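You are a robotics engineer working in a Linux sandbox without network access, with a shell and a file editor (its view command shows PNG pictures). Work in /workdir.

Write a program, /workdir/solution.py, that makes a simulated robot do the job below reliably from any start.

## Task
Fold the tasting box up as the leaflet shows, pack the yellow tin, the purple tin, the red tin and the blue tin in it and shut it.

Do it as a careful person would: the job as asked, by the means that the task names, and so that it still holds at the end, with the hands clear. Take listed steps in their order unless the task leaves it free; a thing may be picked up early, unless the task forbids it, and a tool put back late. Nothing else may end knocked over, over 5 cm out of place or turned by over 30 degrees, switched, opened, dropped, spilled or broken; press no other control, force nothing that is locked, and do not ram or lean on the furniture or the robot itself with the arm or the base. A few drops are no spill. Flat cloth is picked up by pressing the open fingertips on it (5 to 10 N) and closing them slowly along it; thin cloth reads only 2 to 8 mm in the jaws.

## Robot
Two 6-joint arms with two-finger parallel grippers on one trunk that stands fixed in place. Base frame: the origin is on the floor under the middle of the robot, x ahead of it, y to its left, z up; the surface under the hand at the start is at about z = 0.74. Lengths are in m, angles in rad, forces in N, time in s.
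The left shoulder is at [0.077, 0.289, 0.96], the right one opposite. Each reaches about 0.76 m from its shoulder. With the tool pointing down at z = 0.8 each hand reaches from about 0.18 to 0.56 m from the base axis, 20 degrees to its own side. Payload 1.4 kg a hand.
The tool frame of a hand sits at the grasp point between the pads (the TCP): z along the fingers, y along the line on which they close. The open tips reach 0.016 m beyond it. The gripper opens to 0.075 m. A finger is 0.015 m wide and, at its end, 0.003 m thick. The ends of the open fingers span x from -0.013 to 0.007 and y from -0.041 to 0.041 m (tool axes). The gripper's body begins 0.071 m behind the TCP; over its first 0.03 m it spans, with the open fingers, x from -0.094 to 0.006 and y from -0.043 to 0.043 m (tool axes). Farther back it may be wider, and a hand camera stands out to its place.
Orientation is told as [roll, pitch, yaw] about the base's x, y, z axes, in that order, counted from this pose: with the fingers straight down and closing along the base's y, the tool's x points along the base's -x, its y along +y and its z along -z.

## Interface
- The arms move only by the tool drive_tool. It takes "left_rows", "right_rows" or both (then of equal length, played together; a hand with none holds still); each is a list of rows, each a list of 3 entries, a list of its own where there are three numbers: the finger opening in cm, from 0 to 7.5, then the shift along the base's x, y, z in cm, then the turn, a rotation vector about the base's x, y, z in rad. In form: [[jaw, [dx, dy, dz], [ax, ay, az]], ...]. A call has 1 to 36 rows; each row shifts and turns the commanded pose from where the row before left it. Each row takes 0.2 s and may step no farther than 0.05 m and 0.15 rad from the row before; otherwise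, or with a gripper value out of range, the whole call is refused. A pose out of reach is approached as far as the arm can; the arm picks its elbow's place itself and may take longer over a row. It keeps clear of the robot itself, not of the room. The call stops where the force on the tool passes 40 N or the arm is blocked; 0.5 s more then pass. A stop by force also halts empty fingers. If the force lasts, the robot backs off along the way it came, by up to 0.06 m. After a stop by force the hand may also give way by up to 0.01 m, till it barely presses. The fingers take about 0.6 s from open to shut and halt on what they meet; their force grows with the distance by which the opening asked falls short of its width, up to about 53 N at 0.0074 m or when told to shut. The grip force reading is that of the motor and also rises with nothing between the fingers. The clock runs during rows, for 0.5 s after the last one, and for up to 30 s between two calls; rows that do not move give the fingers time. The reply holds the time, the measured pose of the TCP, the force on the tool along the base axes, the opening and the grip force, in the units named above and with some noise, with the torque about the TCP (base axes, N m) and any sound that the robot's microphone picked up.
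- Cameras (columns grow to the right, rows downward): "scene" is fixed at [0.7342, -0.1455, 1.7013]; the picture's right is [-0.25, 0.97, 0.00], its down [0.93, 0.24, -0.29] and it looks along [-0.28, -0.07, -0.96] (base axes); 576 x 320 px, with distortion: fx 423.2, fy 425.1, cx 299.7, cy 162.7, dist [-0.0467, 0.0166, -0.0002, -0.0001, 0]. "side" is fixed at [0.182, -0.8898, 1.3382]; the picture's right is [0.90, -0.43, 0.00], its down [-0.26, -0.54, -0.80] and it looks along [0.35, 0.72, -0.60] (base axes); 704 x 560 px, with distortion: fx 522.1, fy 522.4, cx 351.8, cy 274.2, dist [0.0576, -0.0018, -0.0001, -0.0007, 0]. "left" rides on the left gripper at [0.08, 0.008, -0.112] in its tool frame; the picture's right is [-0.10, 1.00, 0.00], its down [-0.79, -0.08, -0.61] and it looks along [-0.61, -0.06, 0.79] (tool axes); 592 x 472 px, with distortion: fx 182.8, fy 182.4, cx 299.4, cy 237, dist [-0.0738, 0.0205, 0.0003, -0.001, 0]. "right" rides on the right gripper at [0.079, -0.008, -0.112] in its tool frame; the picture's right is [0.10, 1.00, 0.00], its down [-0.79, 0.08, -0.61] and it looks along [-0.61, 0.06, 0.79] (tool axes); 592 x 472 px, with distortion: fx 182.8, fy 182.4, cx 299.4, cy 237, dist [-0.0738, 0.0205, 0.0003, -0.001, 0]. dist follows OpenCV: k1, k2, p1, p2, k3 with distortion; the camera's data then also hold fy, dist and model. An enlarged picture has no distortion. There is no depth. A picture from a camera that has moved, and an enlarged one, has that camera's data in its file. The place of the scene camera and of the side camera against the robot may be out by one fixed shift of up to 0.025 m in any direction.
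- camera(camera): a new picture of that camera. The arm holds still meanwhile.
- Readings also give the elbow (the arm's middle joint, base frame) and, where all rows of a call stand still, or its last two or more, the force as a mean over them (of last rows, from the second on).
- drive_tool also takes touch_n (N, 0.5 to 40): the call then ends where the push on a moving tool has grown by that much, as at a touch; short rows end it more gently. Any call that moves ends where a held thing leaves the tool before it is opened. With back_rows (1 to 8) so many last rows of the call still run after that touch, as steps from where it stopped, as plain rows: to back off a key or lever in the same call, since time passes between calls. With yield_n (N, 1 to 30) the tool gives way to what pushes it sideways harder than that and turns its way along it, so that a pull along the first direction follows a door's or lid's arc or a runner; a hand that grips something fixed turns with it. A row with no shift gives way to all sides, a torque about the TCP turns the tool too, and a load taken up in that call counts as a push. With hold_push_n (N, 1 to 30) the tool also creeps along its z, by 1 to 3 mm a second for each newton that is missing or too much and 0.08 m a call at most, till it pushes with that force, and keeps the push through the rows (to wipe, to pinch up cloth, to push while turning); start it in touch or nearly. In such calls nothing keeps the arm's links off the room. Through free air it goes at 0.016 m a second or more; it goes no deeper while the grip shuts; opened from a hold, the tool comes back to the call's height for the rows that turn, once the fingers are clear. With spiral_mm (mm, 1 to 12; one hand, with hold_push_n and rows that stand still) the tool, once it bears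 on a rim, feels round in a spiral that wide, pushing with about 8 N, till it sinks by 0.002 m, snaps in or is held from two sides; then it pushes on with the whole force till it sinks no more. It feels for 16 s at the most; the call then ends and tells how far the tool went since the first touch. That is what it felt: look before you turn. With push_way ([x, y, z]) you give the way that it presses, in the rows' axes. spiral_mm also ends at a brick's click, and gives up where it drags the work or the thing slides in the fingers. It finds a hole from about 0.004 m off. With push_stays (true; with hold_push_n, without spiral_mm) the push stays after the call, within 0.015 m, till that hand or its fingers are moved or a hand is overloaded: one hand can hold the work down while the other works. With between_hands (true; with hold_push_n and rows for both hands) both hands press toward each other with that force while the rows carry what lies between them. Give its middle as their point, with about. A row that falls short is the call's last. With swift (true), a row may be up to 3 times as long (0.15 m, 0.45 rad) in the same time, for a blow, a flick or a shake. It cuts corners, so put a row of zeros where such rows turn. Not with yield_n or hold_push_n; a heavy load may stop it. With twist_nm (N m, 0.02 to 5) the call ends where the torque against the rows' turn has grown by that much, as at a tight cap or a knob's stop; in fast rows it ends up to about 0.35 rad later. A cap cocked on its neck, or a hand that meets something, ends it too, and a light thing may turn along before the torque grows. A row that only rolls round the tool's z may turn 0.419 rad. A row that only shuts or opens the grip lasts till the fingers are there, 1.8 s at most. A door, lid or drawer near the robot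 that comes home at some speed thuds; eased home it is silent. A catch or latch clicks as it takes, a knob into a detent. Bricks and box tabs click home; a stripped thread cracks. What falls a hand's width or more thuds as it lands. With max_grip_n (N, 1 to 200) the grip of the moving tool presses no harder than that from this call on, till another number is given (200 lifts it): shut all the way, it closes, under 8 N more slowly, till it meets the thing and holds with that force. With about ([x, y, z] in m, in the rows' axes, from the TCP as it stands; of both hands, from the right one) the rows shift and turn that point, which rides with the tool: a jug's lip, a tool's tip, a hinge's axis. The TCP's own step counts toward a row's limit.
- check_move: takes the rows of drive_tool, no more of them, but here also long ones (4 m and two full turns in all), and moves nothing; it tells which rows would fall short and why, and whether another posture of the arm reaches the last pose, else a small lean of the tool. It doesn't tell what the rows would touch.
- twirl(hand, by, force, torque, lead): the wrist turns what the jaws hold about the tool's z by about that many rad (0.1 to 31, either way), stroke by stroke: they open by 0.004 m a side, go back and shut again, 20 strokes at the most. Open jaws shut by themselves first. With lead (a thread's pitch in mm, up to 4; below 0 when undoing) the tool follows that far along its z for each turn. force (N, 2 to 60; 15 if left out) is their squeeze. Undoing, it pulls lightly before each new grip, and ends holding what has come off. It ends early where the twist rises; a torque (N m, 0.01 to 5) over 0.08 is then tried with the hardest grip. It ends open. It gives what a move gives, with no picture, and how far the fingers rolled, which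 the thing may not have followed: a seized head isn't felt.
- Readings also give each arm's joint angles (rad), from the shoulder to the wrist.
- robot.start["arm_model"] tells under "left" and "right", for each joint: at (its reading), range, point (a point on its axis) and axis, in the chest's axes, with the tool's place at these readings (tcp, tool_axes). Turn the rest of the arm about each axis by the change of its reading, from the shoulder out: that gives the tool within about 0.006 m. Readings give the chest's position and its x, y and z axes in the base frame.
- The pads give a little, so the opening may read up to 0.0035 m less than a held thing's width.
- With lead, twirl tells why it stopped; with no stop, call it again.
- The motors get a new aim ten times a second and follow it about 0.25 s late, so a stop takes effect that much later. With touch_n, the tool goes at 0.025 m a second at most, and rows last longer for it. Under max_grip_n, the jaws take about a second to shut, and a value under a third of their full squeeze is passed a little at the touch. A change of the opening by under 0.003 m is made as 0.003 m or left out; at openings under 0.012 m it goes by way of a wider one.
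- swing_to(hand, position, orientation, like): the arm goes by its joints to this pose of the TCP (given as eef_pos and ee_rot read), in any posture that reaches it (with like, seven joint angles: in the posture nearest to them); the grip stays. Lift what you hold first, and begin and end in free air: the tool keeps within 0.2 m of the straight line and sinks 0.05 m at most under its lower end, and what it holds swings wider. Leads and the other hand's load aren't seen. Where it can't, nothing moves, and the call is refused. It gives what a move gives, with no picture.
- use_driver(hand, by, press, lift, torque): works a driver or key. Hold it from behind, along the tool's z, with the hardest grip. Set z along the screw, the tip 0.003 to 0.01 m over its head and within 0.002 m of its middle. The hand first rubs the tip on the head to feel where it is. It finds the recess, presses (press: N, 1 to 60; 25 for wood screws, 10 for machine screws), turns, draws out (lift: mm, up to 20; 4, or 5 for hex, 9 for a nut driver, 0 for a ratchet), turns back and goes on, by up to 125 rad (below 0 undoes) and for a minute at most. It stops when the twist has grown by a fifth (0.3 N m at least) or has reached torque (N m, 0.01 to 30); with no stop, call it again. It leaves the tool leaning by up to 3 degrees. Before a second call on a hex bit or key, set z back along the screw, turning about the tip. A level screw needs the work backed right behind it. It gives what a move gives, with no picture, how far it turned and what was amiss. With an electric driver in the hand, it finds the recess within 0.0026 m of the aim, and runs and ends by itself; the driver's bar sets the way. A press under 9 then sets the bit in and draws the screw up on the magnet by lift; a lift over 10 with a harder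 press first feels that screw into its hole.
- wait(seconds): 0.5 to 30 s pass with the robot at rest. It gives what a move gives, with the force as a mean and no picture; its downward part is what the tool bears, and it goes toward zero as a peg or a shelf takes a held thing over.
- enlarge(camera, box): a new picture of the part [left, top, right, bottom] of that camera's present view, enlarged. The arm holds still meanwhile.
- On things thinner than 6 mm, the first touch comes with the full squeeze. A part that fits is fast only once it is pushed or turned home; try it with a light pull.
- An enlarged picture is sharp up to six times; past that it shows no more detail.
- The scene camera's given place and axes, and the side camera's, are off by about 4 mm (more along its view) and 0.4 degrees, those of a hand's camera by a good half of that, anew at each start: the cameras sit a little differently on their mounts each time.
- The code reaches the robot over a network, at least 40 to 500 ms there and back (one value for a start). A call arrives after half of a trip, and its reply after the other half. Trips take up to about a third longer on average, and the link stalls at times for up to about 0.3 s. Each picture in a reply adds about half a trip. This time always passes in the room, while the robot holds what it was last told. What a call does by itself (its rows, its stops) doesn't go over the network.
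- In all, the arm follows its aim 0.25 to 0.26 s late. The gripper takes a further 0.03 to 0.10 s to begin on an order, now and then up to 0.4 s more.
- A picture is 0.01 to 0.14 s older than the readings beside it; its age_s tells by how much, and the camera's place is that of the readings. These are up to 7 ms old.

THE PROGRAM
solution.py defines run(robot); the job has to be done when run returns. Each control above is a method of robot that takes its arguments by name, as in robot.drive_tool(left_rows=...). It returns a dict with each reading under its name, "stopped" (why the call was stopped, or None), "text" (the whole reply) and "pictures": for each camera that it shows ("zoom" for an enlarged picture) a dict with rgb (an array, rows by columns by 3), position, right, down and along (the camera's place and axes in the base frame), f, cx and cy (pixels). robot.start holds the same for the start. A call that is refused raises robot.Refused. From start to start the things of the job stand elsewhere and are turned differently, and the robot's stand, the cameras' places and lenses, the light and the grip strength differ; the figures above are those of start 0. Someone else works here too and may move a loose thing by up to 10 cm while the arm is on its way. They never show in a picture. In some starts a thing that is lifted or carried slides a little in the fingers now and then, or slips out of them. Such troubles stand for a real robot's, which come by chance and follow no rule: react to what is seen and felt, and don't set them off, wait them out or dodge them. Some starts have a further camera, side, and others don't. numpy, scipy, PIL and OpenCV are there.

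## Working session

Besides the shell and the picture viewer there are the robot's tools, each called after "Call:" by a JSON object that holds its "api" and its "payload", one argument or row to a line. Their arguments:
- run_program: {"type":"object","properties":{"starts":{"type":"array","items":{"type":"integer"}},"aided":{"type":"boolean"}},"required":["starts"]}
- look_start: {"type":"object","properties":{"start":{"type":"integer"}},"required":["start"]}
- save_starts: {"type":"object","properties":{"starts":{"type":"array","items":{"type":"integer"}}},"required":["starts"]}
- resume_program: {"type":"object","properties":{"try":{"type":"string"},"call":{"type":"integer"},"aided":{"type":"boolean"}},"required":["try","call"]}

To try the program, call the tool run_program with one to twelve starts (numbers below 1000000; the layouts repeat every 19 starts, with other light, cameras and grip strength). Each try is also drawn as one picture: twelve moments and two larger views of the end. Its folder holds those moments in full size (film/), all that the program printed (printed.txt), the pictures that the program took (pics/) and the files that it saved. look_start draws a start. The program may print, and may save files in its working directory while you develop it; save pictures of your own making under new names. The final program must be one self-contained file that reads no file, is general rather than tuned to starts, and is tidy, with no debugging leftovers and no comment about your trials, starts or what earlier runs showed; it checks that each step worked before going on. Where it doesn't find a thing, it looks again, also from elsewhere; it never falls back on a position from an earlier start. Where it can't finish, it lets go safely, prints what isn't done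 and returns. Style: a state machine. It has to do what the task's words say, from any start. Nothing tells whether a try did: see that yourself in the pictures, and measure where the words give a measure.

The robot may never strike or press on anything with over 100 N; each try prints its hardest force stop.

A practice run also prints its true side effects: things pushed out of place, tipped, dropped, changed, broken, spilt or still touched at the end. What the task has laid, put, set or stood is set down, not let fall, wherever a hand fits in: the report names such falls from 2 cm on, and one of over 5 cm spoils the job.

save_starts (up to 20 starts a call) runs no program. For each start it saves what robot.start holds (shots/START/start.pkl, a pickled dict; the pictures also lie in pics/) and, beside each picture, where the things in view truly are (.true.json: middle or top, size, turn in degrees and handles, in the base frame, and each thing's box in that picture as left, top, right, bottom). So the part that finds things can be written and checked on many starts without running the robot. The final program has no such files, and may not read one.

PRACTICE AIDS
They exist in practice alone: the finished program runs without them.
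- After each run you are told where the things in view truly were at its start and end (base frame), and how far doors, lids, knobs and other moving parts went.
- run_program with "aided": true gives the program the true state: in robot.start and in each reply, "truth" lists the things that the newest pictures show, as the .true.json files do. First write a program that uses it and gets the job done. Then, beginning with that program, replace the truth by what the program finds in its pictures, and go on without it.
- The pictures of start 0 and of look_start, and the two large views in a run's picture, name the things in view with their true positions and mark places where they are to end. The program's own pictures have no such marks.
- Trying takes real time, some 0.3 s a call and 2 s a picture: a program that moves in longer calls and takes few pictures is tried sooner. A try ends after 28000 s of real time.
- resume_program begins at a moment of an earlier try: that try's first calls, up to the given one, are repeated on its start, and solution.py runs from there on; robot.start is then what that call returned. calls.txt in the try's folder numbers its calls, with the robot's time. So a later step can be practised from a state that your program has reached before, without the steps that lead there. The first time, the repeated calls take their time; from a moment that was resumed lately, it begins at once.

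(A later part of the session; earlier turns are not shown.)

```bash
cd /workdir && cat src/i_job.py dev/dbg.py dev/dry.py dev/b.py
```

```text
# ---------------------------------------------------------------- the job

class State(enum.Enum):
    SURVEY = "finding the blank and the tins"
    RIGHT_SIDE = "raising the right side"
    LEFT_SIDE = "raising the left side"
    BACK_EARS = "folding the back ears in"
    FRONT_EARS = "folding the front ears in"
    FRONT_WALL = "folding the front wall over and locking it"
    PACK = "packing the tins"
    LID = "raising the back wall and the lid"
    WINGS = "folding the wings in"
    TUCK = "folding the tuck in"
    SHUT = "shutting the lid"
    DONE = "done"


SPOTS = {"yellow": (-33, -33), "purple": (-33, 33), "red": (29, -33), "blue": (29, 33)}
SURVEYS = [((0.29, 0.2, 0.9), (0.31, -0.2, 0.9)), ((0.24, 0.36, 0.93), (0.27, -0.4, 0.93)), ((0.4, 0.2, 0.92), (0.38, -0.12, 0.92))]
ATTEMPTS = 4


class Job(Folder):
    """The state machine: each state does one step, checks it and gives the next state."""

    def __init__(self, robot):
        super().__init__(robot)
        self.state, self.failures = State.SURVEY, dict.fromkeys(State, 0)

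    def run(self):
        while self.state is not State.DONE:
            try:
                self.state = getattr(self, self.state.name.lower())()
            except Trouble as trouble:
                self.failures[self.state] += 1
                self.let_go()
                if self.failures[self.state] >= ATTEMPTS * (2 if self.state in (State.RIGHT_SIDE, State.PACK) else 1):
                    states = list(State)
                    print("Stopped: %s. Not done: %s." % (trouble, "; ".join(each.value for each in states[states.index(self.state):-1])))
                    return
                self.take_stock()
        print("The box is folded, packed and shut.")

    def take_stock(self):
        """After trouble: the box may have moved, and the creases in hand may stand anyhow."""
        if self.state is State.SURVEY:
            return
        loose = {State.RIGHT_SIDE: carried_by("right side"), State.LEFT_SIDE: carried_by("left side"),
                 State.BACK_EARS: ("left back ear", "right back ear"), State.FRONT_EARS: ("left front ear", "right front ear"),
                 State.FRONT_WALL: FRONT, State.PACK: ()}.get(self.state, carried_by("back wall"))
        self.eyes.belief.moved(0.01, 3 * DEG)
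        self.expect(20, dict.fromkeys(loose))
        for arm in (None, self.left, self.right):
            self.eyes.look(arm)
            self.eyes.follow_tins()

    def survey(self):
        views, found = [], False
        self.eyes.belief.forget(Belief.BOX, [0.02, 0.02, 0.1])
        for places in [None] + SURVEYS:
            for arm, place in zip(self.body.arms, places or ()):
                self.travel(arm, Pose(place, DOWN), OPEN).go()
            for arm in (None, self.right, self.left):
                found = self.eyes.look(arm, *(() if found else (0.24, 64 * DEG))) or found
                self.eyes.spot_tins(self.eyes.seen, TINS if arm is not self.right else set(TINS) - set(self.tins))
                views.append(self.eyes.seen)
            if places and found and len(self.tins) == len(TINS):
                break
        if not found:
            raise Trouble("the blank is not in sight")
        if len(self.tins) < len(TINS):
            self.seek_tins(set(TINS) - set(self.tins))
        self.table = Table([self.eyes.belief.placed(view) for view in views], self.box, list(self.tins.values()))
        self.berths = plan_berths(self.body, self.table)
        return State.RIGHT_SIDE

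    def side(self, name):
        self.make_room(name)
        self.travel(self.left, fingertips(self.box, self.left, (200, 0, 130), 20)).go()
        for flap in STAGES[:2] if self.berths["left side"] == self.berths[name] else (name,):
            if self.fold(flap) <= 7:
                self.lift_flap(flap, 23)
        for top in (155, 159):
            if self.fold(name) < 87:
                self.raise_side(name, top)
        if self.fold(name) < 80:
            raise Trouble("the %s does not stay up" % name)

    def right_side(self):
        self.side("right side")
        return State.LEFT_SIDE

    def left_side(self):
        self.side("left side")
        return State.BACK_EARS

    def ears(self, stage, arm):
        holder, names = self.body.other(arm), ["%s %s" % (hand, stage[:-1]) for hand in ("left", "right")]
        self.make_room(stage)
        self.hover(arm)
        self.hover(holder, OPEN)
        self.see(holder)
        self.hold_down(holder, stage, 18)
        for name in names:
            for top in (147, 153):
                if self.fold(name) < 78:
                    self.fold_ear(arm, name, top * DEG)
        self.lift_off(holder)
        if min(self.fold(name) for name in names) < 70:
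            raise Trouble("the %s do not stay in" % stage)

    def back_ears(self):
        self.ears("back ears", self.right)
        return State.FRONT_EARS

    def front_ears(self):
        self.ears("front ears", self.left)
        return State.FRONT_WALL

    def front_wall(self):
        self.make_room("front wall")
        if sum(self.fold(name) for name in FRONT) < 10:
            self.rest(self.left)
            self.lift_flap("inner wall", 38)
        self.hold_down(self.right, "front wall", 25)
        clicks = self.body.clicks
        for along in (0, 40, -40) if self.roll_front() else ():
            if along == 0 or self.body.clicks < clicks + 2:
                self.press_wall_top(along)
        self.lift_off(self.right)
        if self.body.clicks < clicks + 2:
            self.expect(20, dict.fromkeys(FRONT, 60))
            raise Trouble("the tabs did not click home")
        self.expect(0.5, dict.fromkeys(FRONT + ("left side", "right side", "left front ear", "right front ear"), 90))
        self.hover(self.left, OPEN)
        self.see(self.left)
        return State.PACK

    def packed(self, colour):
        return colour in self.tins and np.linalg.norm((self.tins[colour] - self.box.at(*SPOTS[colour]))[:2]) < 0.013

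    def pack(self):
        self.rest(self.right)
        for colour, spot in SPOTS.items():
            for _ in range(3):
                if self.packed(colour):
                    break
                if colour not in self.tins:
                    self.seek_tins([colour])
                if self.plan_carry(colour, self.box.at(*spot, 3))[0] < 0:
                    self.park(colour, self.needed_room("lid"))
                self.carry(colour, lambda: self.box.at(*spot, 3), 0.072)
        self.travel(self.left, fingertips(self.box, self.left, (10, 0, 120), 10), OPEN).go(max_grip_n=FULL_GRIP)
        self.see(self.left)
        self.eyes.spot_tins(self.eyes.seen, TINS, 0.4)
        if not all(self.packed(colour) for colour in TINS):
            raise Trouble("not all tins are in their places")
        self.tins.clear()
        return State.LID

    def lid(self):
        self.slide(self.berths["lid"])
        self.hold_front()
        if self.fold("back wall") + self.fold("lid") < 8:
            self.lift_flap("tuck", 38)
        if self.fold("back wall") + self.fold("lid") < 48:
            self.raise_lid()
        if self.fold("back wall") + self.fold("lid") < 48:
            raise Trouble("the lid does not stay up")
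        return State.WINGS

    def lid_berth(self):
        return max(LID_WORK[0], self.table.near + 0.068), *LID_WORK[1:]

    def wings(self):
        self.slide(self.lid_berth())
        self.hold_front()
        for name in ("left wing", "right wing"):
            for least in (86, 84, 80):
                if self.fold(name) < least:
                    self.fold_wing(name)
            if self.fold(name) < 78:
                raise Trouble("the %s does not stay in" % name)
        return State.TUCK

    def tuck(self):
        self.slide(self.lid_berth())
        self.press_front()
        for least in (44, 40):
            if self.fold("tuck") < least:
                self.fold_tuck()
        if self.fold("tuck") < 35:
            raise Trouble("the tuck does not stay in")
        return State.SHUT

    def shut(self):
        self.slide(self.lid_berth())
        self.press_front()
        self.raise_back()
        self.bring_lid_over()
        self.tuck_in()
        self.expect(3, {"back wall": 88, "tuck": 86})
        self.expect(15, {"lid": 90})
        self.rest(self.right)
        self.see(self.left)
        if self.fold("back wall") + self.fold("lid") < 173:
            raise Trouble("the lid does not stay shut")
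        self.rest(self.left)
        return State.DONE


def run(robot):
    Job(robot).run()


# ---- development helpers
import pickle, sys, io, base64, time, zlib, traceback
np.set_printoptions(precision=3, suppress=True, linewidth=170)
OPT = dict(fix=False, until=None, probe=(), resume=None, quiet=False, tries=None)
J = [None]; _LOG = []
def log(*a, loud=False):
    line = ' '.join(map(str, a)); _LOG.append(line)
    if loud and not OPT['quiet']: print(line[:150])
    if not OPT['quiet']:
        with open('log.txt', 'a') as f: f.write(line + '\n')
def _where():
    f = sys._getframe(1); names = []
    while f:
        n = f.f_code.co_name
        if n[0] not in '_<' and n not in ('go', 'send', 'queue', 'to', 'follow', 'swing', 'by', 'stay', 'rise', 'look', 'view', 'see'): names.append(n)
        f = f.f_back
    return '<'.join(names[:2]) if names[0] in ('land', 'travel', 'lift_off', 'hover', 'rest', 'swing_flap', 'step') else names[0]
def _short(k): return ''.join(w[0] for w in k.split())
def _names(T): return {t['name'].replace('tasting box ', '').replace('lid wing', 'wing').replace('lid flap', 'tuck'): t for t in T or []}
def probe(tag=''):
    job = J[0]; r = job.body.robot.camera(camera='scene'); th = _names(r.get('truth')); t = th.get('tasting box')
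    log('      true', ' '.join('%s=%.0f' % (_short(k), t_['now']) for k, t_ in th.items() if 'now' in t_ and abs(t_['now']) > 0.6), t and '%s %.0f' % (t['centre'][:2], t['tilt']))
_go = Body.go
def _loud_go(self, carrying=False, **options):
    moving = [a for a in self.arms if a.steps]; where = _where()
    try:
        _go(self, carrying, **options)
    finally:
        b = J[0].box; A = np.array([b.u, b.v, Z]); f = lambda v: ','.join('%.0f' % x for x in v)
        log('%4.0f %s' % (self.reading['t'], where), *['%s g%.1f/%.0f at %s P %s F %s off %s' % (a.name[0].upper(), a.gap / MM, a.grip, f(A @ (a.now.tip - b.centre) / MM), f(A @ a.push), f(A @ a.force), f(A @ (a.now.tip - a.aim.tip) / MM)) for a in moving])
    if where.split('<')[-1] in OPT['probe']: probe()
Body.go = _loud_go
_send = Body.send
def _loud_send(self, *a):
    out = _send(self, *a); r = self.reading
    odd = [l[:110] for l in r['text'].split('\n') if l and not l.startswith(('left_', 'right_', 't:', 'chest', 'left joints', 'right joints', 'truth'))]
    if odd: log('   * t%.0f' % r['t'], *odd[:2])
    return out
Body.send = _loud_send
_queue = Arm.queue; _warned = [np.zeros(3)]
def _loud_queue(self, aim, jaw, push, point):
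    _queue(self, aim, jaw, push, point)
    if np.linalg.norm(aim.tip - _warned[0]) < 0.015: return
    o = self.body.other(self); A = self.balls(aim, max(jaw, min(self.gap, 0.02))); job = J[0]
    g = dict(joint=self.margin(aim) / 10, trunk=gap_to_trunk(A[:HAND]) - 0.022, self=gap_between(A[:HAND], A[-5:]) - 0.036, other=gap_between(A, o.balls(o.aim, o.jaw)) - 0.008,
             leaflet=job.table.gap(A).min() - 0.004 if job.table else 1, tins=1 if _where() in ('pick', 'carry') else gap_to_tins(A, job.tins.values()) - 0.002)
    bad = {k: round(float(v) * 1000) for k, v in g.items() if v < 0}
    if bad: _warned[0] = aim.tip; log('!!', _where(), self.name[0], aim.tip, bad)
Arm.queue = _loud_queue
class _P(pickle.Pickler):
    def persistent_id(self, o):
        if isinstance(o, type) and globals().get(o.__name__) is o: return o.__name__
        if o is J[0].body.robot: return 'robot'
        if isinstance(o, View): return 'view'
        if isinstance(o, State): return 'State.' + o.name
        if isinstance(o, dict) and 'rgb' in o: return 'view'
def freeze(job):
    f = io.BytesIO(); _P(f).dump(job); return zlib.compress(f.getvalue())
def thaw(blob, robot):
    class U(pickle.Unpickler):
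        def persistent_load(self, n): return robot if n == 'robot' else None if n == 'view' else State[n[6:]] if n.startswith('State.') else globals()[n]
    return U(io.BytesIO(zlib.decompress(blob))).load()
def _picture(self, camera):
    r = self.body.robot.camera(camera=camera); self.truth = r.get('truth'); self.count = getattr(self, 'count', 0) + 1
    p = dict(r['pictures'][camera]); p['rgb'] = cv2.imencode('.png', p['rgb'])[1]
    pickle.dump(dict(cam=camera, picture=p, truth=self.truth, job=freeze(J[0]), where=_where()), open('look%03d.pkl' % self.count, 'wb'))
    return r['pictures'][camera]
Eyes.picture = _picture
def _report(self, arm, loose):
    b = self.box; th = _names(self.truth); t = th.get('tasting box')
    log('  look%d %s q%.2f' % (self.count, arm.name[0] if arm else 's', self.share), '%.3f %.3f %.0f' % (*b.centre[:2], b.yaw / DEG), 'err %.0f %.0f %.0f%s' % (*((b.centre - t['centre'])[:2] * 1000), wrap(b.yaw - (t['yaw'] - 90) * DEG) / DEG, ' tilt %.0f' % t['tilt'] if t['tilt'] else '') if t else '',
        ' '.join('%s=%.0f~%.0f/%s' % (_short(k), b.folds[k] / DEG, self.belief.doubt(k) / DEG, '%.0f' % th[k]['now'] if k in th else '?') for k in b.folds if k != 'base' and (k in loose or k in th and abs(th[k]['now'] - b.folds[k] / DEG) > 4)))
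_look = Eyes.look
def _loud_look(self, arm=None, *a, **k):
    loose = [n for n in NAMES if self.belief.doubt(n) > 3.5 * DEG]
    ok = _look(self, arm, *a, **k); _report(self, arm, loose)
    if OPT['fix']:
        for n, t in _names(self.truth).items():
            if 'now' in t and n in NAMES and abs(t['now'] - self.box.folds[n] / DEG) > 4: self.belief.expect(n, t['now'], 1.5)
    return ok
Eyes.look = _loud_look
_spot = Eyes.spot_tins
def _loud_spot(self, view, colours, *a):
    out = _spot(self, view, colours, *a); T = [t for t in self.truth or [] if t['name'] == 'tin']
    def near(p):
        t = min(T, key=lambda t: np.linalg.norm((p - t['centre'])[:2])); return 'err %.0f %.0f z%.3f tilt %.0f' % (*((p - t['centre'])[:2] * 1000), t['centre'][2], t['tilt'])
    if colours: log('  tins%d' % self.count, *['%s %s' % (c[0], '%.3f %.3f %s;' % (*out[c][:2], near(out[c]) if T else '') if c in out else '-;') for c in colours])
    return out
Eyes.spot_tins = _loud_spot
class _Halt(Exception): pass
def _wrap_state(name):
    f = getattr(Job, name)
    def _state(self):
        if OPT['until'] == name or OPT['tries'] is not None and sum(self.failures.values()) > OPT['tries']: raise _Halt
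        if not OPT['quiet']: open('save_%s_%d.bin' % (name, self.failures[self.state]), 'wb').write(freeze(self))
        log('== %s t%.1f cpu %.0f' % (name, self.body.reading['t'], time.process_time()))
        try: return f(self)
        except Trouble as e:
            log('TROUBLE %s t%.0f %s: %s' % (name, self.body.reading['t'], [fr.name for fr in traceback.extract_tb(e.__traceback__) if fr.name[0] != '_'][-3:], e), loud=True); raise
    setattr(Job, name, _state)
for _s in list(State)[:-1]: _wrap_state(_s.name.lower())
def run(robot):
    job = J[0] = thaw(base64.b64decode(OPT['resume']), robot) if OPT['resume'] else Job(robot); t0 = time.time()
    if OPT['resume']: job.failures = dict.fromkeys(State, 0)
    try: job.run()
    except _Halt: pass
    log('END %s t%.0f real %.0f cpu %.0f looks %d' % (job.state.name, job.body.reading['t'], time.time() - t0, time.process_time(), job.eyes.count), loud=True)
# dry.py n n n: the whole job without contact or vision; tells of poses out of reach and near collisions
import sys,glob,os,pickle,time
exec(''.join(open(f).read() for f in sorted(glob.glob('/workdir/src/*.py')))+open('/workdir/dev/dbg.py').read())
os.makedirs('/tmp/dry',exist_ok=True); os.chdir('/tmp/dry'); OPT['quiet']=True
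LAY=pickle.load(open('/workdir/dev/layouts.pkl','rb'))
class Fake:
    class Refused(Exception): pass
    def __init__(s,n):
        s.start={k:v for k,v in pickle.load(open(f'/workdir/shots/{n}/start.pkl','rb')).items() if k!='pictures'}; s.s=dict(s.start); s.n=0; s.grip=0
    def drive_tool(s,left_rows=None,right_rows=None,**k):
        s.s=dict(s.s); s.n+=1; w=_where(); s.s['text']='heard: click, click' if 'press_wall_top' in w else ''
        for h,rows in(('left',left_rows),('right',right_rows)):
            if not rows: continue
            assert len(rows)<=36
            for j,d,a in rows: assert 0<=j<=7.5 and np.linalg.norm(d)<=5 and np.linalg.norm(a)<=0.15,(j,d,a)
            arm=getattr(J[0].body,h); q=arm.joints(arm.aim); P=arm.pose(q-arm.offset-JOINT_FLEX*(arm.torques(q,arm.aim,HAND_WEIGHT,HAND_MIDDLE)-arm.torques(q,arm.aim,arm.push,arm.point)))
            least=0.047 if w in('pick','carry') else 0.009 if w in('roll_front','hold_front','slide') else 0.003
            s.s[h+'_eef_pos']=P.p.tolist(); s.s[h+'_ee_rot']=Rotation.from_matrix(P.R@DOWN).as_euler('xyz').tolist(); s.s[h+'_finger_gap']=max(j/100,least); s.s[h+'_grip_force']=30 if j==0 or w=='meet_edge' else 0; n=len(rows)
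        s.s['t']+=0.2*n+0.8
        return s.s
def _look(self,*a): self.count=getattr(self,'count',0)+1; self.seen=None; return True
Eyes.look=_look; Eyes.view=lambda s,a=None:_look(s); Eyes.follow_tins=lambda s:0
Eyes.spot_tins=lambda s,v,c,l=0:{k:s.tins[k] for k in c}
def _survey(self):
    self.eyes.belief.box=Box(*LAY[N][4]); self.tins.update({c:np.array([*p,TABLE]) for c,p in zip(np.roll(list(TINS),N),LAY[N][5])})
    T=self.table=Table.__new__(Table); T.near,T.left,T.leaflet,T.behind=LAY[N][:4]
    for arm,place in zip(self.body.arms,SURVEYS[0]): self.travel(arm,Pose(place,DOWN),OPEN).go()
    self.berths=plan_berths(self.body,T); return State.RIGHT_SIDE
Job.survey=_survey
_carry=Hands.carry
def _c(self,colour,goal,height):
    m=self.plan_carry(colour,goal()); log('carry',colour[0],self.tins[colour][:2],goal()[:2],'m%.1f lean %.0f yaw %.0f %.0f'%(m[0],*np.array(m[1:])/DEG)); _carry(self,colour,goal,height)
Hands.carry=_c
for N in map(int,sys.argv[1:]):
    _LOG.clear(); print('---',N); OPT['tries']=0
    run(Fake(N)); open(f'dry{N}.txt','w').write('\n'.join(_LOG))
    seen=set()
    for l in _LOG:
        key=tuple(l.split()[:2]) if l.startswith('!!') else l
        if l.startswith(('!!','TROUBLE','END')) and key not in seen or l.startswith('carry') and float(l.split(' m')[1].split()[0])<0.3: print(l[:140])
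        seen.add(key)
    print('   carries',sum(l.startswith('carry') for l in _LOG),'drags',sum(' drag ' in l for l in _LOG)//5)
#!/usr/bin/env python3
# b.py [final] [fix=True] [until=state] [probe=a,b] [tries=n] [resume=RUN:state[_k]] [with=file]
import sys,glob,re,base64,os
os.chdir('/workdir')
src=''.join(open(f).read() for f in sorted(glob.glob('src/*.py'))); A=dict((a.split('=')+[''])[:2] for a in sys.argv[1:])
if 'final' in A:
    open('solution.py','w').write(''.join(l for l in src.splitlines(True) if '# DEV' not in l)); sys.exit()
if 'with' in A: src+=open(A.pop('with')).read()
src+=open('dev/dbg.py').read(); opt={}
for k,v in A.items():
    if k=='resume':
        run,name=v.split(':'); d=glob.glob(f'runs/{run}*')[0]; name,n=(name[:-2],int(name[-1])) if name[-1].isdigit() else (name,0)
        opt[k]=base64.b64encode(open(f'{d}/save_{name}_{n}.bin','rb').read())
        t=[float(m) for m in re.findall(r'== %s t([\d.]+)'%name,open(d+'/log.txt').read())][n]; print(d,t)
        for l in open(d+'/calls.txt'):
            m=re.findall(r'\d+\.\d+',l)
            if m and -0.3<float(m[0])-t<4: print(l[:70].rstrip())
    else: opt[k]=v.split(',') if k=='probe' else v if k=='until' else eval(v)
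open('solution.py','w').write(src+'OPT.update(%r)\n'%opt)
```

```bash
cd /workdir && sed -i "s/'rise', 'look', 'view', 'see')/'rise', 'look', 'view', 'see', 'drive_tool')/" dev/dbg.py && time python3 dev/dry.py 7 9
```

```text
--- 7
The box is folded, packed and shut.
END DONE t611 real 19 cpu 20 looks 51
   carries 5 drags 1
--- 9
The box is folded, packed and shut.
END DONE t666 real 23 cpu 43 looks 57
   carries 8 drags 1
real	0m42.928s
user	0m43.001s
sys	0m0.032s
```

```bash
cd /workdir && (OMP_NUM_THREADS=1 python3 dev/dry.py 0 1 2 3 4 5 6 8 10 > /tmp/d1.txt 2>&1 & OMP_NUM_THREADS=1 python3 dev/dry.py 11 12 13 14 15 16 17 18 > /tmp/d2.txt 2>&1; wait); cat /tmp/d1.txt /tmp/d2.txt | grep -v "^The box is"
```

```text
--- 0
carry b [0.649 0.095] [ 0.324 -0.039] m0.1 lean 35 yaw 0 -40
END DONE t613 real 21 cpu 21 looks 51
   carries 5 drags 1
--- 1
END DONE t625 real 24 cpu 45 looks 53
   carries 6 drags 1
--- 2
!! fold_ear r [ 0.212 -0.147  0.793] {'trunk': -2}
carry r [0.192 0.298] [0.31  0.313] m0.0 lean -30 yaw -20 0
END DONE t640 real 27 cpu 72 looks 54
   carries 6 drags 3
--- 3
!! fold_ear l [0.457 0.022 0.783] {'leaflet': -1}
!! carry l [0.527 0.117 0.824] {'leaflet': -2}
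END DONE t620 real 22 cpu 93 looks 52
   carries 5 drags 3
--- 4
END DONE t626 real 21 cpu 114 looks 53
   carries 6 drags 1
--- 5
END DONE t626 real 22 cpu 136 looks 53
   carries 6 drags 1
--- 6
END DONE t625 real 23 cpu 159 looks 53
   carries 6 drags 1
--- 8
END DONE t676 real 25 cpu 183 looks 57
   carries 7 drags 4
--- 10
carry b [0.598 0.125] [ 0.324 -0.039] m0.2 lean 25 yaw 0 90
END DONE t624 real 23 cpu 206 looks 53
   carries 6 drags 1
--- 11
END DONE t593 real 19 cpu 19 looks 49
   carries 4 drags 1
--- 12
END DONE t616 real 21 cpu 40 looks 51
   carries 5 drags 1
--- 13
END DONE t601 real 21 cpu 61 looks 51
   carries 5 drags 1
--- 14
END DONE t621 real 21 cpu 83 looks 53
   carries 6 drags 1
--- 15
END DONE t658 real 24 cpu 106 looks 57
   carries 8 drags 1
--- 16
carry y [0.203 0.244] [ 0.386 -0.105] m0.2 lean 0 yaw 50 -110
END DONE t628 real 21 cpu 127 looks 52
   carries 5 drags 3
--- 17
END DONE t617 real 21 cpu 148 looks 52
   carries 5 drags 3
--- 18
END DONE t608 real 21 cpu 168 looks 51
   carries 5 drags 1
```

```bash
cd /workdir && dev/b.py fix=True tries=2
```

```text
(no output)
```

Call:
{"api": "run_program", "payload": {
  "starts": [7,0,11],
  "aided": true
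}}

```text
start 7: the program ran to its end; ended at 413 s after 186 calls; force stops 0; side effects: none; picture: runs/053_start7/film.png
truly, at the start (base frame, m): tasting box middle [0.398, -0.071, 0.741], turned 160.0 degrees; tin middle [0.63, 0.222, 0.756], turned 114.0 degrees; tasting box inside top [0.397, -0.072, 0.743], turned 160.0 degrees; tin middle [0.432, 0.213, 0.756], turned -101.0 degrees; tin middle [0.398, 0.382, 0.756], turned 32.0 degrees; tin middle [0.54, 0.317, 0.756], turned -172.0 degrees; tasting box right side middle [0.297, -0.034, 0.741], turned to -0.0 degrees (shut 90.0, open 0.0); tasting box right back ear middle [0.261, -0.134, 0.741], turned to 0.0 degrees (shut 90.0, open 0.0); tasting box right front ear middle [0.334, 0.067, 0.741], turned to -0.0 degrees (shut 90.0, open 0.0); tasting box back wall middle [0.361, -0.171, 0.741], turned to -0.0 degrees (shut 90.0, open 0.0); tasting box front wall middle [0.434, 0.03, 0.741], turned to -0.0 degrees (shut 90.0, open 0.0); tasting box right lid wing middle [0.235, -0.237, 0.741], turned to 0.0 degrees (shut 90.0, open 0.0); tasting box wall top middle [0.444, 0.056, 0.741], turned to -0.0 degrees (shut 90.0, open 0.0); tasting box inner wall middle [0.453, 0.083, 0.741], turned to -0.0 degrees (shut 90.0, open 0.0); tasting box lid middle [0.327, -0.267, 0.741], turned to -0.0 degrees (shut 90.0, open 0.0); tasting box left side middle [0.498, -0.107, 0.741], turned to -0.0 degrees (shut 90.0, open 0.0)
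truly, at the end (base frame, m): tasting box middle [0.375, -0.073, 0.742], turned 171.0 degrees; tin middle [0.63, 0.222, 0.756], turned 114.0 degrees; tasting box inside top [0.375, -0.075, 0.743], turned 171.0 degrees; tin middle [0.429, 0.271, 0.756], turned -92.0 degrees; tin middle [0.398, 0.382, 0.756], turned 32.0 degrees; tin middle [0.54, 0.317, 0.756], turned -172.0 degrees; tasting box lid flap middle [0.33, -0.375, 0.742], turned to 0.0 degrees (shut 90.0, open 0.0); tasting box lid middle [0.344, -0.279, 0.741], turned to 0.0 degrees (shut 90.0, open 0.0); tasting box right lid wing middle [0.248, -0.268, 0.742], turned to 0.0 degrees (shut 90.0, open 0.0); tasting box left lid wing middle [0.439, -0.297, 0.742], turned to 0.0 degrees (shut 90.0, open 0.0); tasting box right front ear middle [0.311, 0.045, 0.767], turned to 4.7 degrees (shut 90.0, open 0.0); tasting box inner wall middle [0.399, 0.088, 0.742], turned to 0.0 degrees (shut 90.0, open 0.0); tasting box back wall middle [0.359, -0.179, 0.741], turned to -0.0 degrees (shut 90.0, open 0.0); tasting box wall top middle [0.395, 0.061, 0.742], turned to 0.2 degrees (shut 90.0, open 0.0); tasting box right back ear middle [0.308, -0.145, 0.768], turned to 84.4 degrees (shut 90.0, open 0.0); tasting box left back ear middle [0.418, -0.162, 0.768], turned to 82.5 degrees (shut 90.0, open 0.0)
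truly, parts that move: tasting box right side turns from 90 (shut) to 0 (open) degrees: -0 at the start, -0 to 155.3 on the way, 85.8 at the end; tasting box right back ear turns from 90 (shut) to 0 (open) degrees: 0 at the start, -58.3 to 146 on the way, 84.4 at the end; tasting box right front ear turns from 90 (shut) to 0 (open) degrees: -0 at the start, -58.4 to 34.7 on the way, 4.7 at the end; tasting box back wall turns from 90 (shut) to 0 (open) degrees: -0 at the start, -0.1 to -0 on the way, -0 at the end; tasting box front wall turns from 90 (shut) to 0 (open) degrees: -0 at the start, -0 to 0.1 on the way, -0 at the end; tasting box right lid wing turns from 90 (shut) to 0 (open) degrees: 0 at the start, 0 to 0 on the way, 0 at the end; tasting box wall top turns from 90 (shut) to 0 (open) degrees: -0 at the start, -0 to 0.2 on the way, 0.2 at the end; tasting box inner wall turns from 90 (shut) to 0 (open) degrees: -0 at the start, -0 to -0 on the way, 0 at the end
TROUBLE back_ears t257 ['ears', 'fold_ear', 'swing_flap']: the right hand missed the flap
TROUBLE front_ears t351 ['ears', 'fold_ear', 'swing_flap']: the left hand missed the flap
TROUBLE front_ears t399 ['ears', 'fold_ear', 'swing_flap']: the left hand missed the flap
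END FRONT_EARS t411 real 417 cpu 31 looks 43

start 0: the program ran to its end; ended at 435 s after 177 calls; force stops 0; side effects: none; picture: runs/053_start0/film.png
truly, at the start (base frame, m): tasting box middle [0.345, -0.209, 0.741], turned 164.0 degrees; tin middle [0.377, 0.12, 0.756], turned 32.0 degrees; tasting box inside top [0.344, -0.211, 0.743], turned 164.0 degrees; tin middle [0.649, 0.095, 0.756], turned -152.0 degrees; tin middle [0.29, 0.169, 0.756], turned -21.0 degrees; tin middle [0.554, -0.001, 0.756], turned -179.0 degrees; tasting box front wall middle [0.375, -0.107, 0.741], turned to -0.0 degrees (shut 90.0, open 0.0); tasting box right front ear middle [0.273, -0.076, 0.741], turned to -0.0 degrees (shut 90.0, open 0.0); tasting box right side middle [0.243, -0.179, 0.741], turned to -0.0 degrees (shut 90.0, open 0.0); tasting box wall top middle [0.383, -0.079, 0.741], turned to -0.0 degrees (shut 90.0, open 0.0); tasting box inner wall middle [0.391, -0.053, 0.741], turned to -0.0 degrees (shut 90.0, open 0.0); tasting box left front ear middle [0.477, -0.136, 0.741], turned to -0.0 degrees (shut 90.0, open 0.0); tasting box left side middle [0.447, -0.239, 0.741], turned to -0.0 degrees (shut 90.0, open 0.0); tasting box right back ear middle [0.213, -0.281, 0.741], turned to 0.0 degrees (shut 90.0, open 0.0); tasting box back wall middle [0.315, -0.311, 0.741], turned to -0.0 degrees (shut 90.0, open 0.0); tasting box left back ear middle [0.417, -0.341, 0.741], turned to 0.0 degrees (shut 90.0, open 0.0)
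truly, at the end (base frame, m): tasting box middle [0.372, -0.069, 0.742], turned 176.0 degrees; tin middle [0.516, 0.132, 0.756], turned 41.0 degrees; tasting box inside top [0.372, -0.071, 0.743], turned 176.0 degrees; tin middle [0.649, 0.095, 0.756], turned -152.0 degrees; tin middle [0.29, 0.169, 0.756], turned -21.0 degrees; tin middle [0.554, -0.001, 0.756], turned -179.0 degrees; tasting box lid flap middle [0.348, -0.374, 0.742], turned to 0.0 degrees (shut 90.0, open 0.0); tasting box lid middle [0.356, -0.277, 0.741], turned to 0.0 degrees (shut 90.0, open 0.0); tasting box right lid wing middle [0.26, -0.273, 0.742], turned to 0.0 degrees (shut 90.0, open 0.0); tasting box left lid wing middle [0.452, -0.288, 0.742], turned to 0.0 degrees (shut 90.0, open 0.0); tasting box inner wall middle [0.384, 0.093, 0.742], turned to 0.1 degrees (shut 90.0, open 0.0); tasting box right front ear middle [0.302, 0.043, 0.767], turned to 11.2 degrees (shut 90.0, open 0.0); tasting box back wall middle [0.364, -0.176, 0.742], turned to -0.0 degrees (shut 90.0, open 0.0); tasting box wall top middle [0.382, 0.065, 0.742], turned to 0.1 degrees (shut 90.0, open 0.0); tasting box right back ear middle [0.31, -0.146, 0.769], turned to 84.8 degrees (shut 90.0, open 0.0); tasting box left back ear middle [0.419, -0.156, 0.767], turned to 80.8 degrees (shut 90.0, open 0.0)
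truly, parts that move: tasting box front wall turns from 90 (shut) to 0 (open) degrees: -0 at the start, -0 to 0.1 on the way, 0 at the end; tasting box right front ear turns from 90 (shut) to 0 (open) degrees: -0 at the start, -41 to 32.5 on the way, 11.2 at the end; tasting box right side turns from 90 (shut) to 0 (open) degrees: -0 at the start, -0 to 150.1 on the way, 85.4 at the end; tasting box wall top turns from 90 (shut) to 0 (open) degrees: -0 at the start, -0.1 to 0.1 on the way, 0.1 at the end; tasting box inner wall turns from 90 (shut) to 0 (open) degrees: -0 at the start, -0 to 0.1 on the way, 0.1 at the end; tasting box left front ear turns from 90 (shut) to 0 (open) degrees: -0 at the start, -41.2 to 140.5 on the way, 81.5 at the end; tasting box left side turns from 90 (shut) to 0 (open) degrees: -0 at the start, -0 to 150.2 on the way, 89.6 at the end; tasting box right back ear turns from 90 (shut) to 0 (open) degrees: 0 at the start, -40.9 to 146.3 on the way, 84.8 at the end
TROUBLE back_ears t283 ['ears', 'fold_ear', 'swing_flap']: the right hand missed the flap
TROUBLE front_ears t384 ['ears', 'fold_ear', 'swing_flap']: the left hand missed the flap
TROUBLE front_ears t419 ['ears', 'fold_ear', 'swing_flap']: the left hand missed the flap
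END FRONT_EARS t433 real 429 cpu 31 looks 42

start 11: the program ran to its end; ended at 121 s after 59 calls; force stops 0; side effects: tasting box is still touched; picture: runs/053_start11/film.png
truly, at the start (base frame, m): tasting box middle [0.383, 0.035, 0.741], turned -145.0 degrees; tin middle [0.298, 0.361, 0.756], turned 149.0 degrees; tasting box inside top [0.384, 0.034, 0.743], turned -145.0 degrees; tin middle [0.373, 0.318, 0.756], turned -4.0 degrees; tin middle [0.58, 0.211, 0.756], turned 4.0 degrees; tin middle [0.441, 0.394, 0.756], turned -117.0 degrees; tasting box right side middle [0.295, -0.025, 0.741], turned to -0.0 degrees (shut 90.0, open 0.0); tasting box right front ear middle [0.234, 0.064, 0.741], turned to -0.0 degrees (shut 90.0, open 0.0); tasting box front wall middle [0.322, 0.123, 0.741], turned to -0.0 degrees (shut 90.0, open 0.0); tasting box right back ear middle [0.355, -0.112, 0.741], turned to 0.0 degrees (shut 90.0, open 0.0); tasting box wall top middle [0.306, 0.147, 0.741], turned to -0.0 degrees (shut 90.0, open 0.0); tasting box inner wall middle [0.29, 0.17, 0.741], turned to 0.0 degrees (shut 90.0, open 0.0); tasting box back wall middle [0.443, -0.052, 0.741], turned to -0.0 degrees (shut 90.0, open 0.0); tasting box left side middle [0.471, 0.096, 0.741], turned to -0.0 degrees (shut 90.0, open 0.0); tasting box left front ear middle [0.41, 0.184, 0.741], turned to -0.0 degrees (shut 90.0, open 0.0); tasting box right lid wing middle [0.424, -0.193, 0.741], turned to 0.0 degrees (shut 90.0, open 0.0)
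truly, at the end (base frame, m): tasting box middle [0.352, -0.068, 0.741], turned 180.0 degrees; tin middle [0.298, 0.361, 0.756], turned 149.0 degrees; tasting box inside top [0.352, -0.069, 0.743], turned 180.0 degrees; tin middle [0.373, 0.318, 0.756], turned -4.0 degrees; tin middle [0.58, 0.211, 0.756], turned 4.0 degrees; tin middle [0.441, 0.394, 0.756], turned -117.0 degrees; tasting box right side middle [0.245, -0.067, 0.742], turned to 0.0 degrees (shut 90.0, open 0.0); tasting box right front ear middle [0.246, 0.04, 0.742], turned to 0.0 degrees (shut 90.0, open 0.0); tasting box right back ear middle [0.245, -0.173, 0.742], turned to 0.0 degrees (shut 90.0, open 0.0); tasting box front wall middle [0.353, 0.039, 0.742], turned to 0.0 degrees (shut 90.0, open 0.0); tasting box back wall middle [0.351, -0.174, 0.741], turned to 0.0 degrees (shut 90.0, open 0.0); tasting box wall top middle [0.353, 0.068, 0.742], turned to 0.1 degrees (shut 90.0, open 0.0); tasting box inner wall middle [0.353, 0.096, 0.742], turned to -0.0 degrees (shut 90.0, open 0.0); tasting box left side middle [0.459, -0.068, 0.742], turned to 0.0 degrees (shut 90.0, open 0.0); tasting box right lid wing middle [0.255, -0.279, 0.742], turned to 0.1 degrees (shut 90.0, open 0.0); tasting box lid middle [0.351, -0.276, 0.741], turned to -0.0 degrees (shut 90.0, open 0.0)
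truly, parts that move: tasting box right side turns from 90 (shut) to 0 (open) degrees: -0 at the start, -0 to -0 on the way, 0 at the end; tasting box right front ear turns from 90 (shut) to 0 (open) degrees: -0 at the start, -0 to -0 on the way, 0 at the end; tasting box front wall turns from 90 (shut) to 0 (open) degrees: -0 at the start, -0 to -0 on the way, 0 at the end; tasting box right back ear turns from 90 (shut) to 0 (open) degrees: 0 at the start, 0 to 0 on the way, 0 at the end; tasting box wall top turns from 90 (shut) to 0 (open) degrees: -0 at the start, -0 to 0.1 on the way, 0.1 at the end; tasting box inner wall turns from 90 (shut) to 0 (open) degrees: 0 at the start, 0 to 0 on the way, -0 at the end; tasting box back wall turns from 90 (shut) to 0 (open) degrees: -0 at the start, -0 to -0 on the way, 0 at the end; tasting box left side turns from 90 (shut) to 0 (open) degrees: -0 at the start, -0 to -0 on the way, 0 at the end
TROUBLE right_side t74 ['land', 'go', 'go']: a pose was out of reach
TROUBLE right_side t89 ['meet_edge', 'go', 'go']: a pose was out of reach
TROUBLE right_side t112 ['land', 'go', 'go']: a pose was out of reach
END RIGHT_SIDE t118 real 113 cpu 19 looks 20
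```

```bash
cd /workdir && ls runs | tail -5
```

```text
051_start7
052_start7
053_start0
053_start11
053_start7
```

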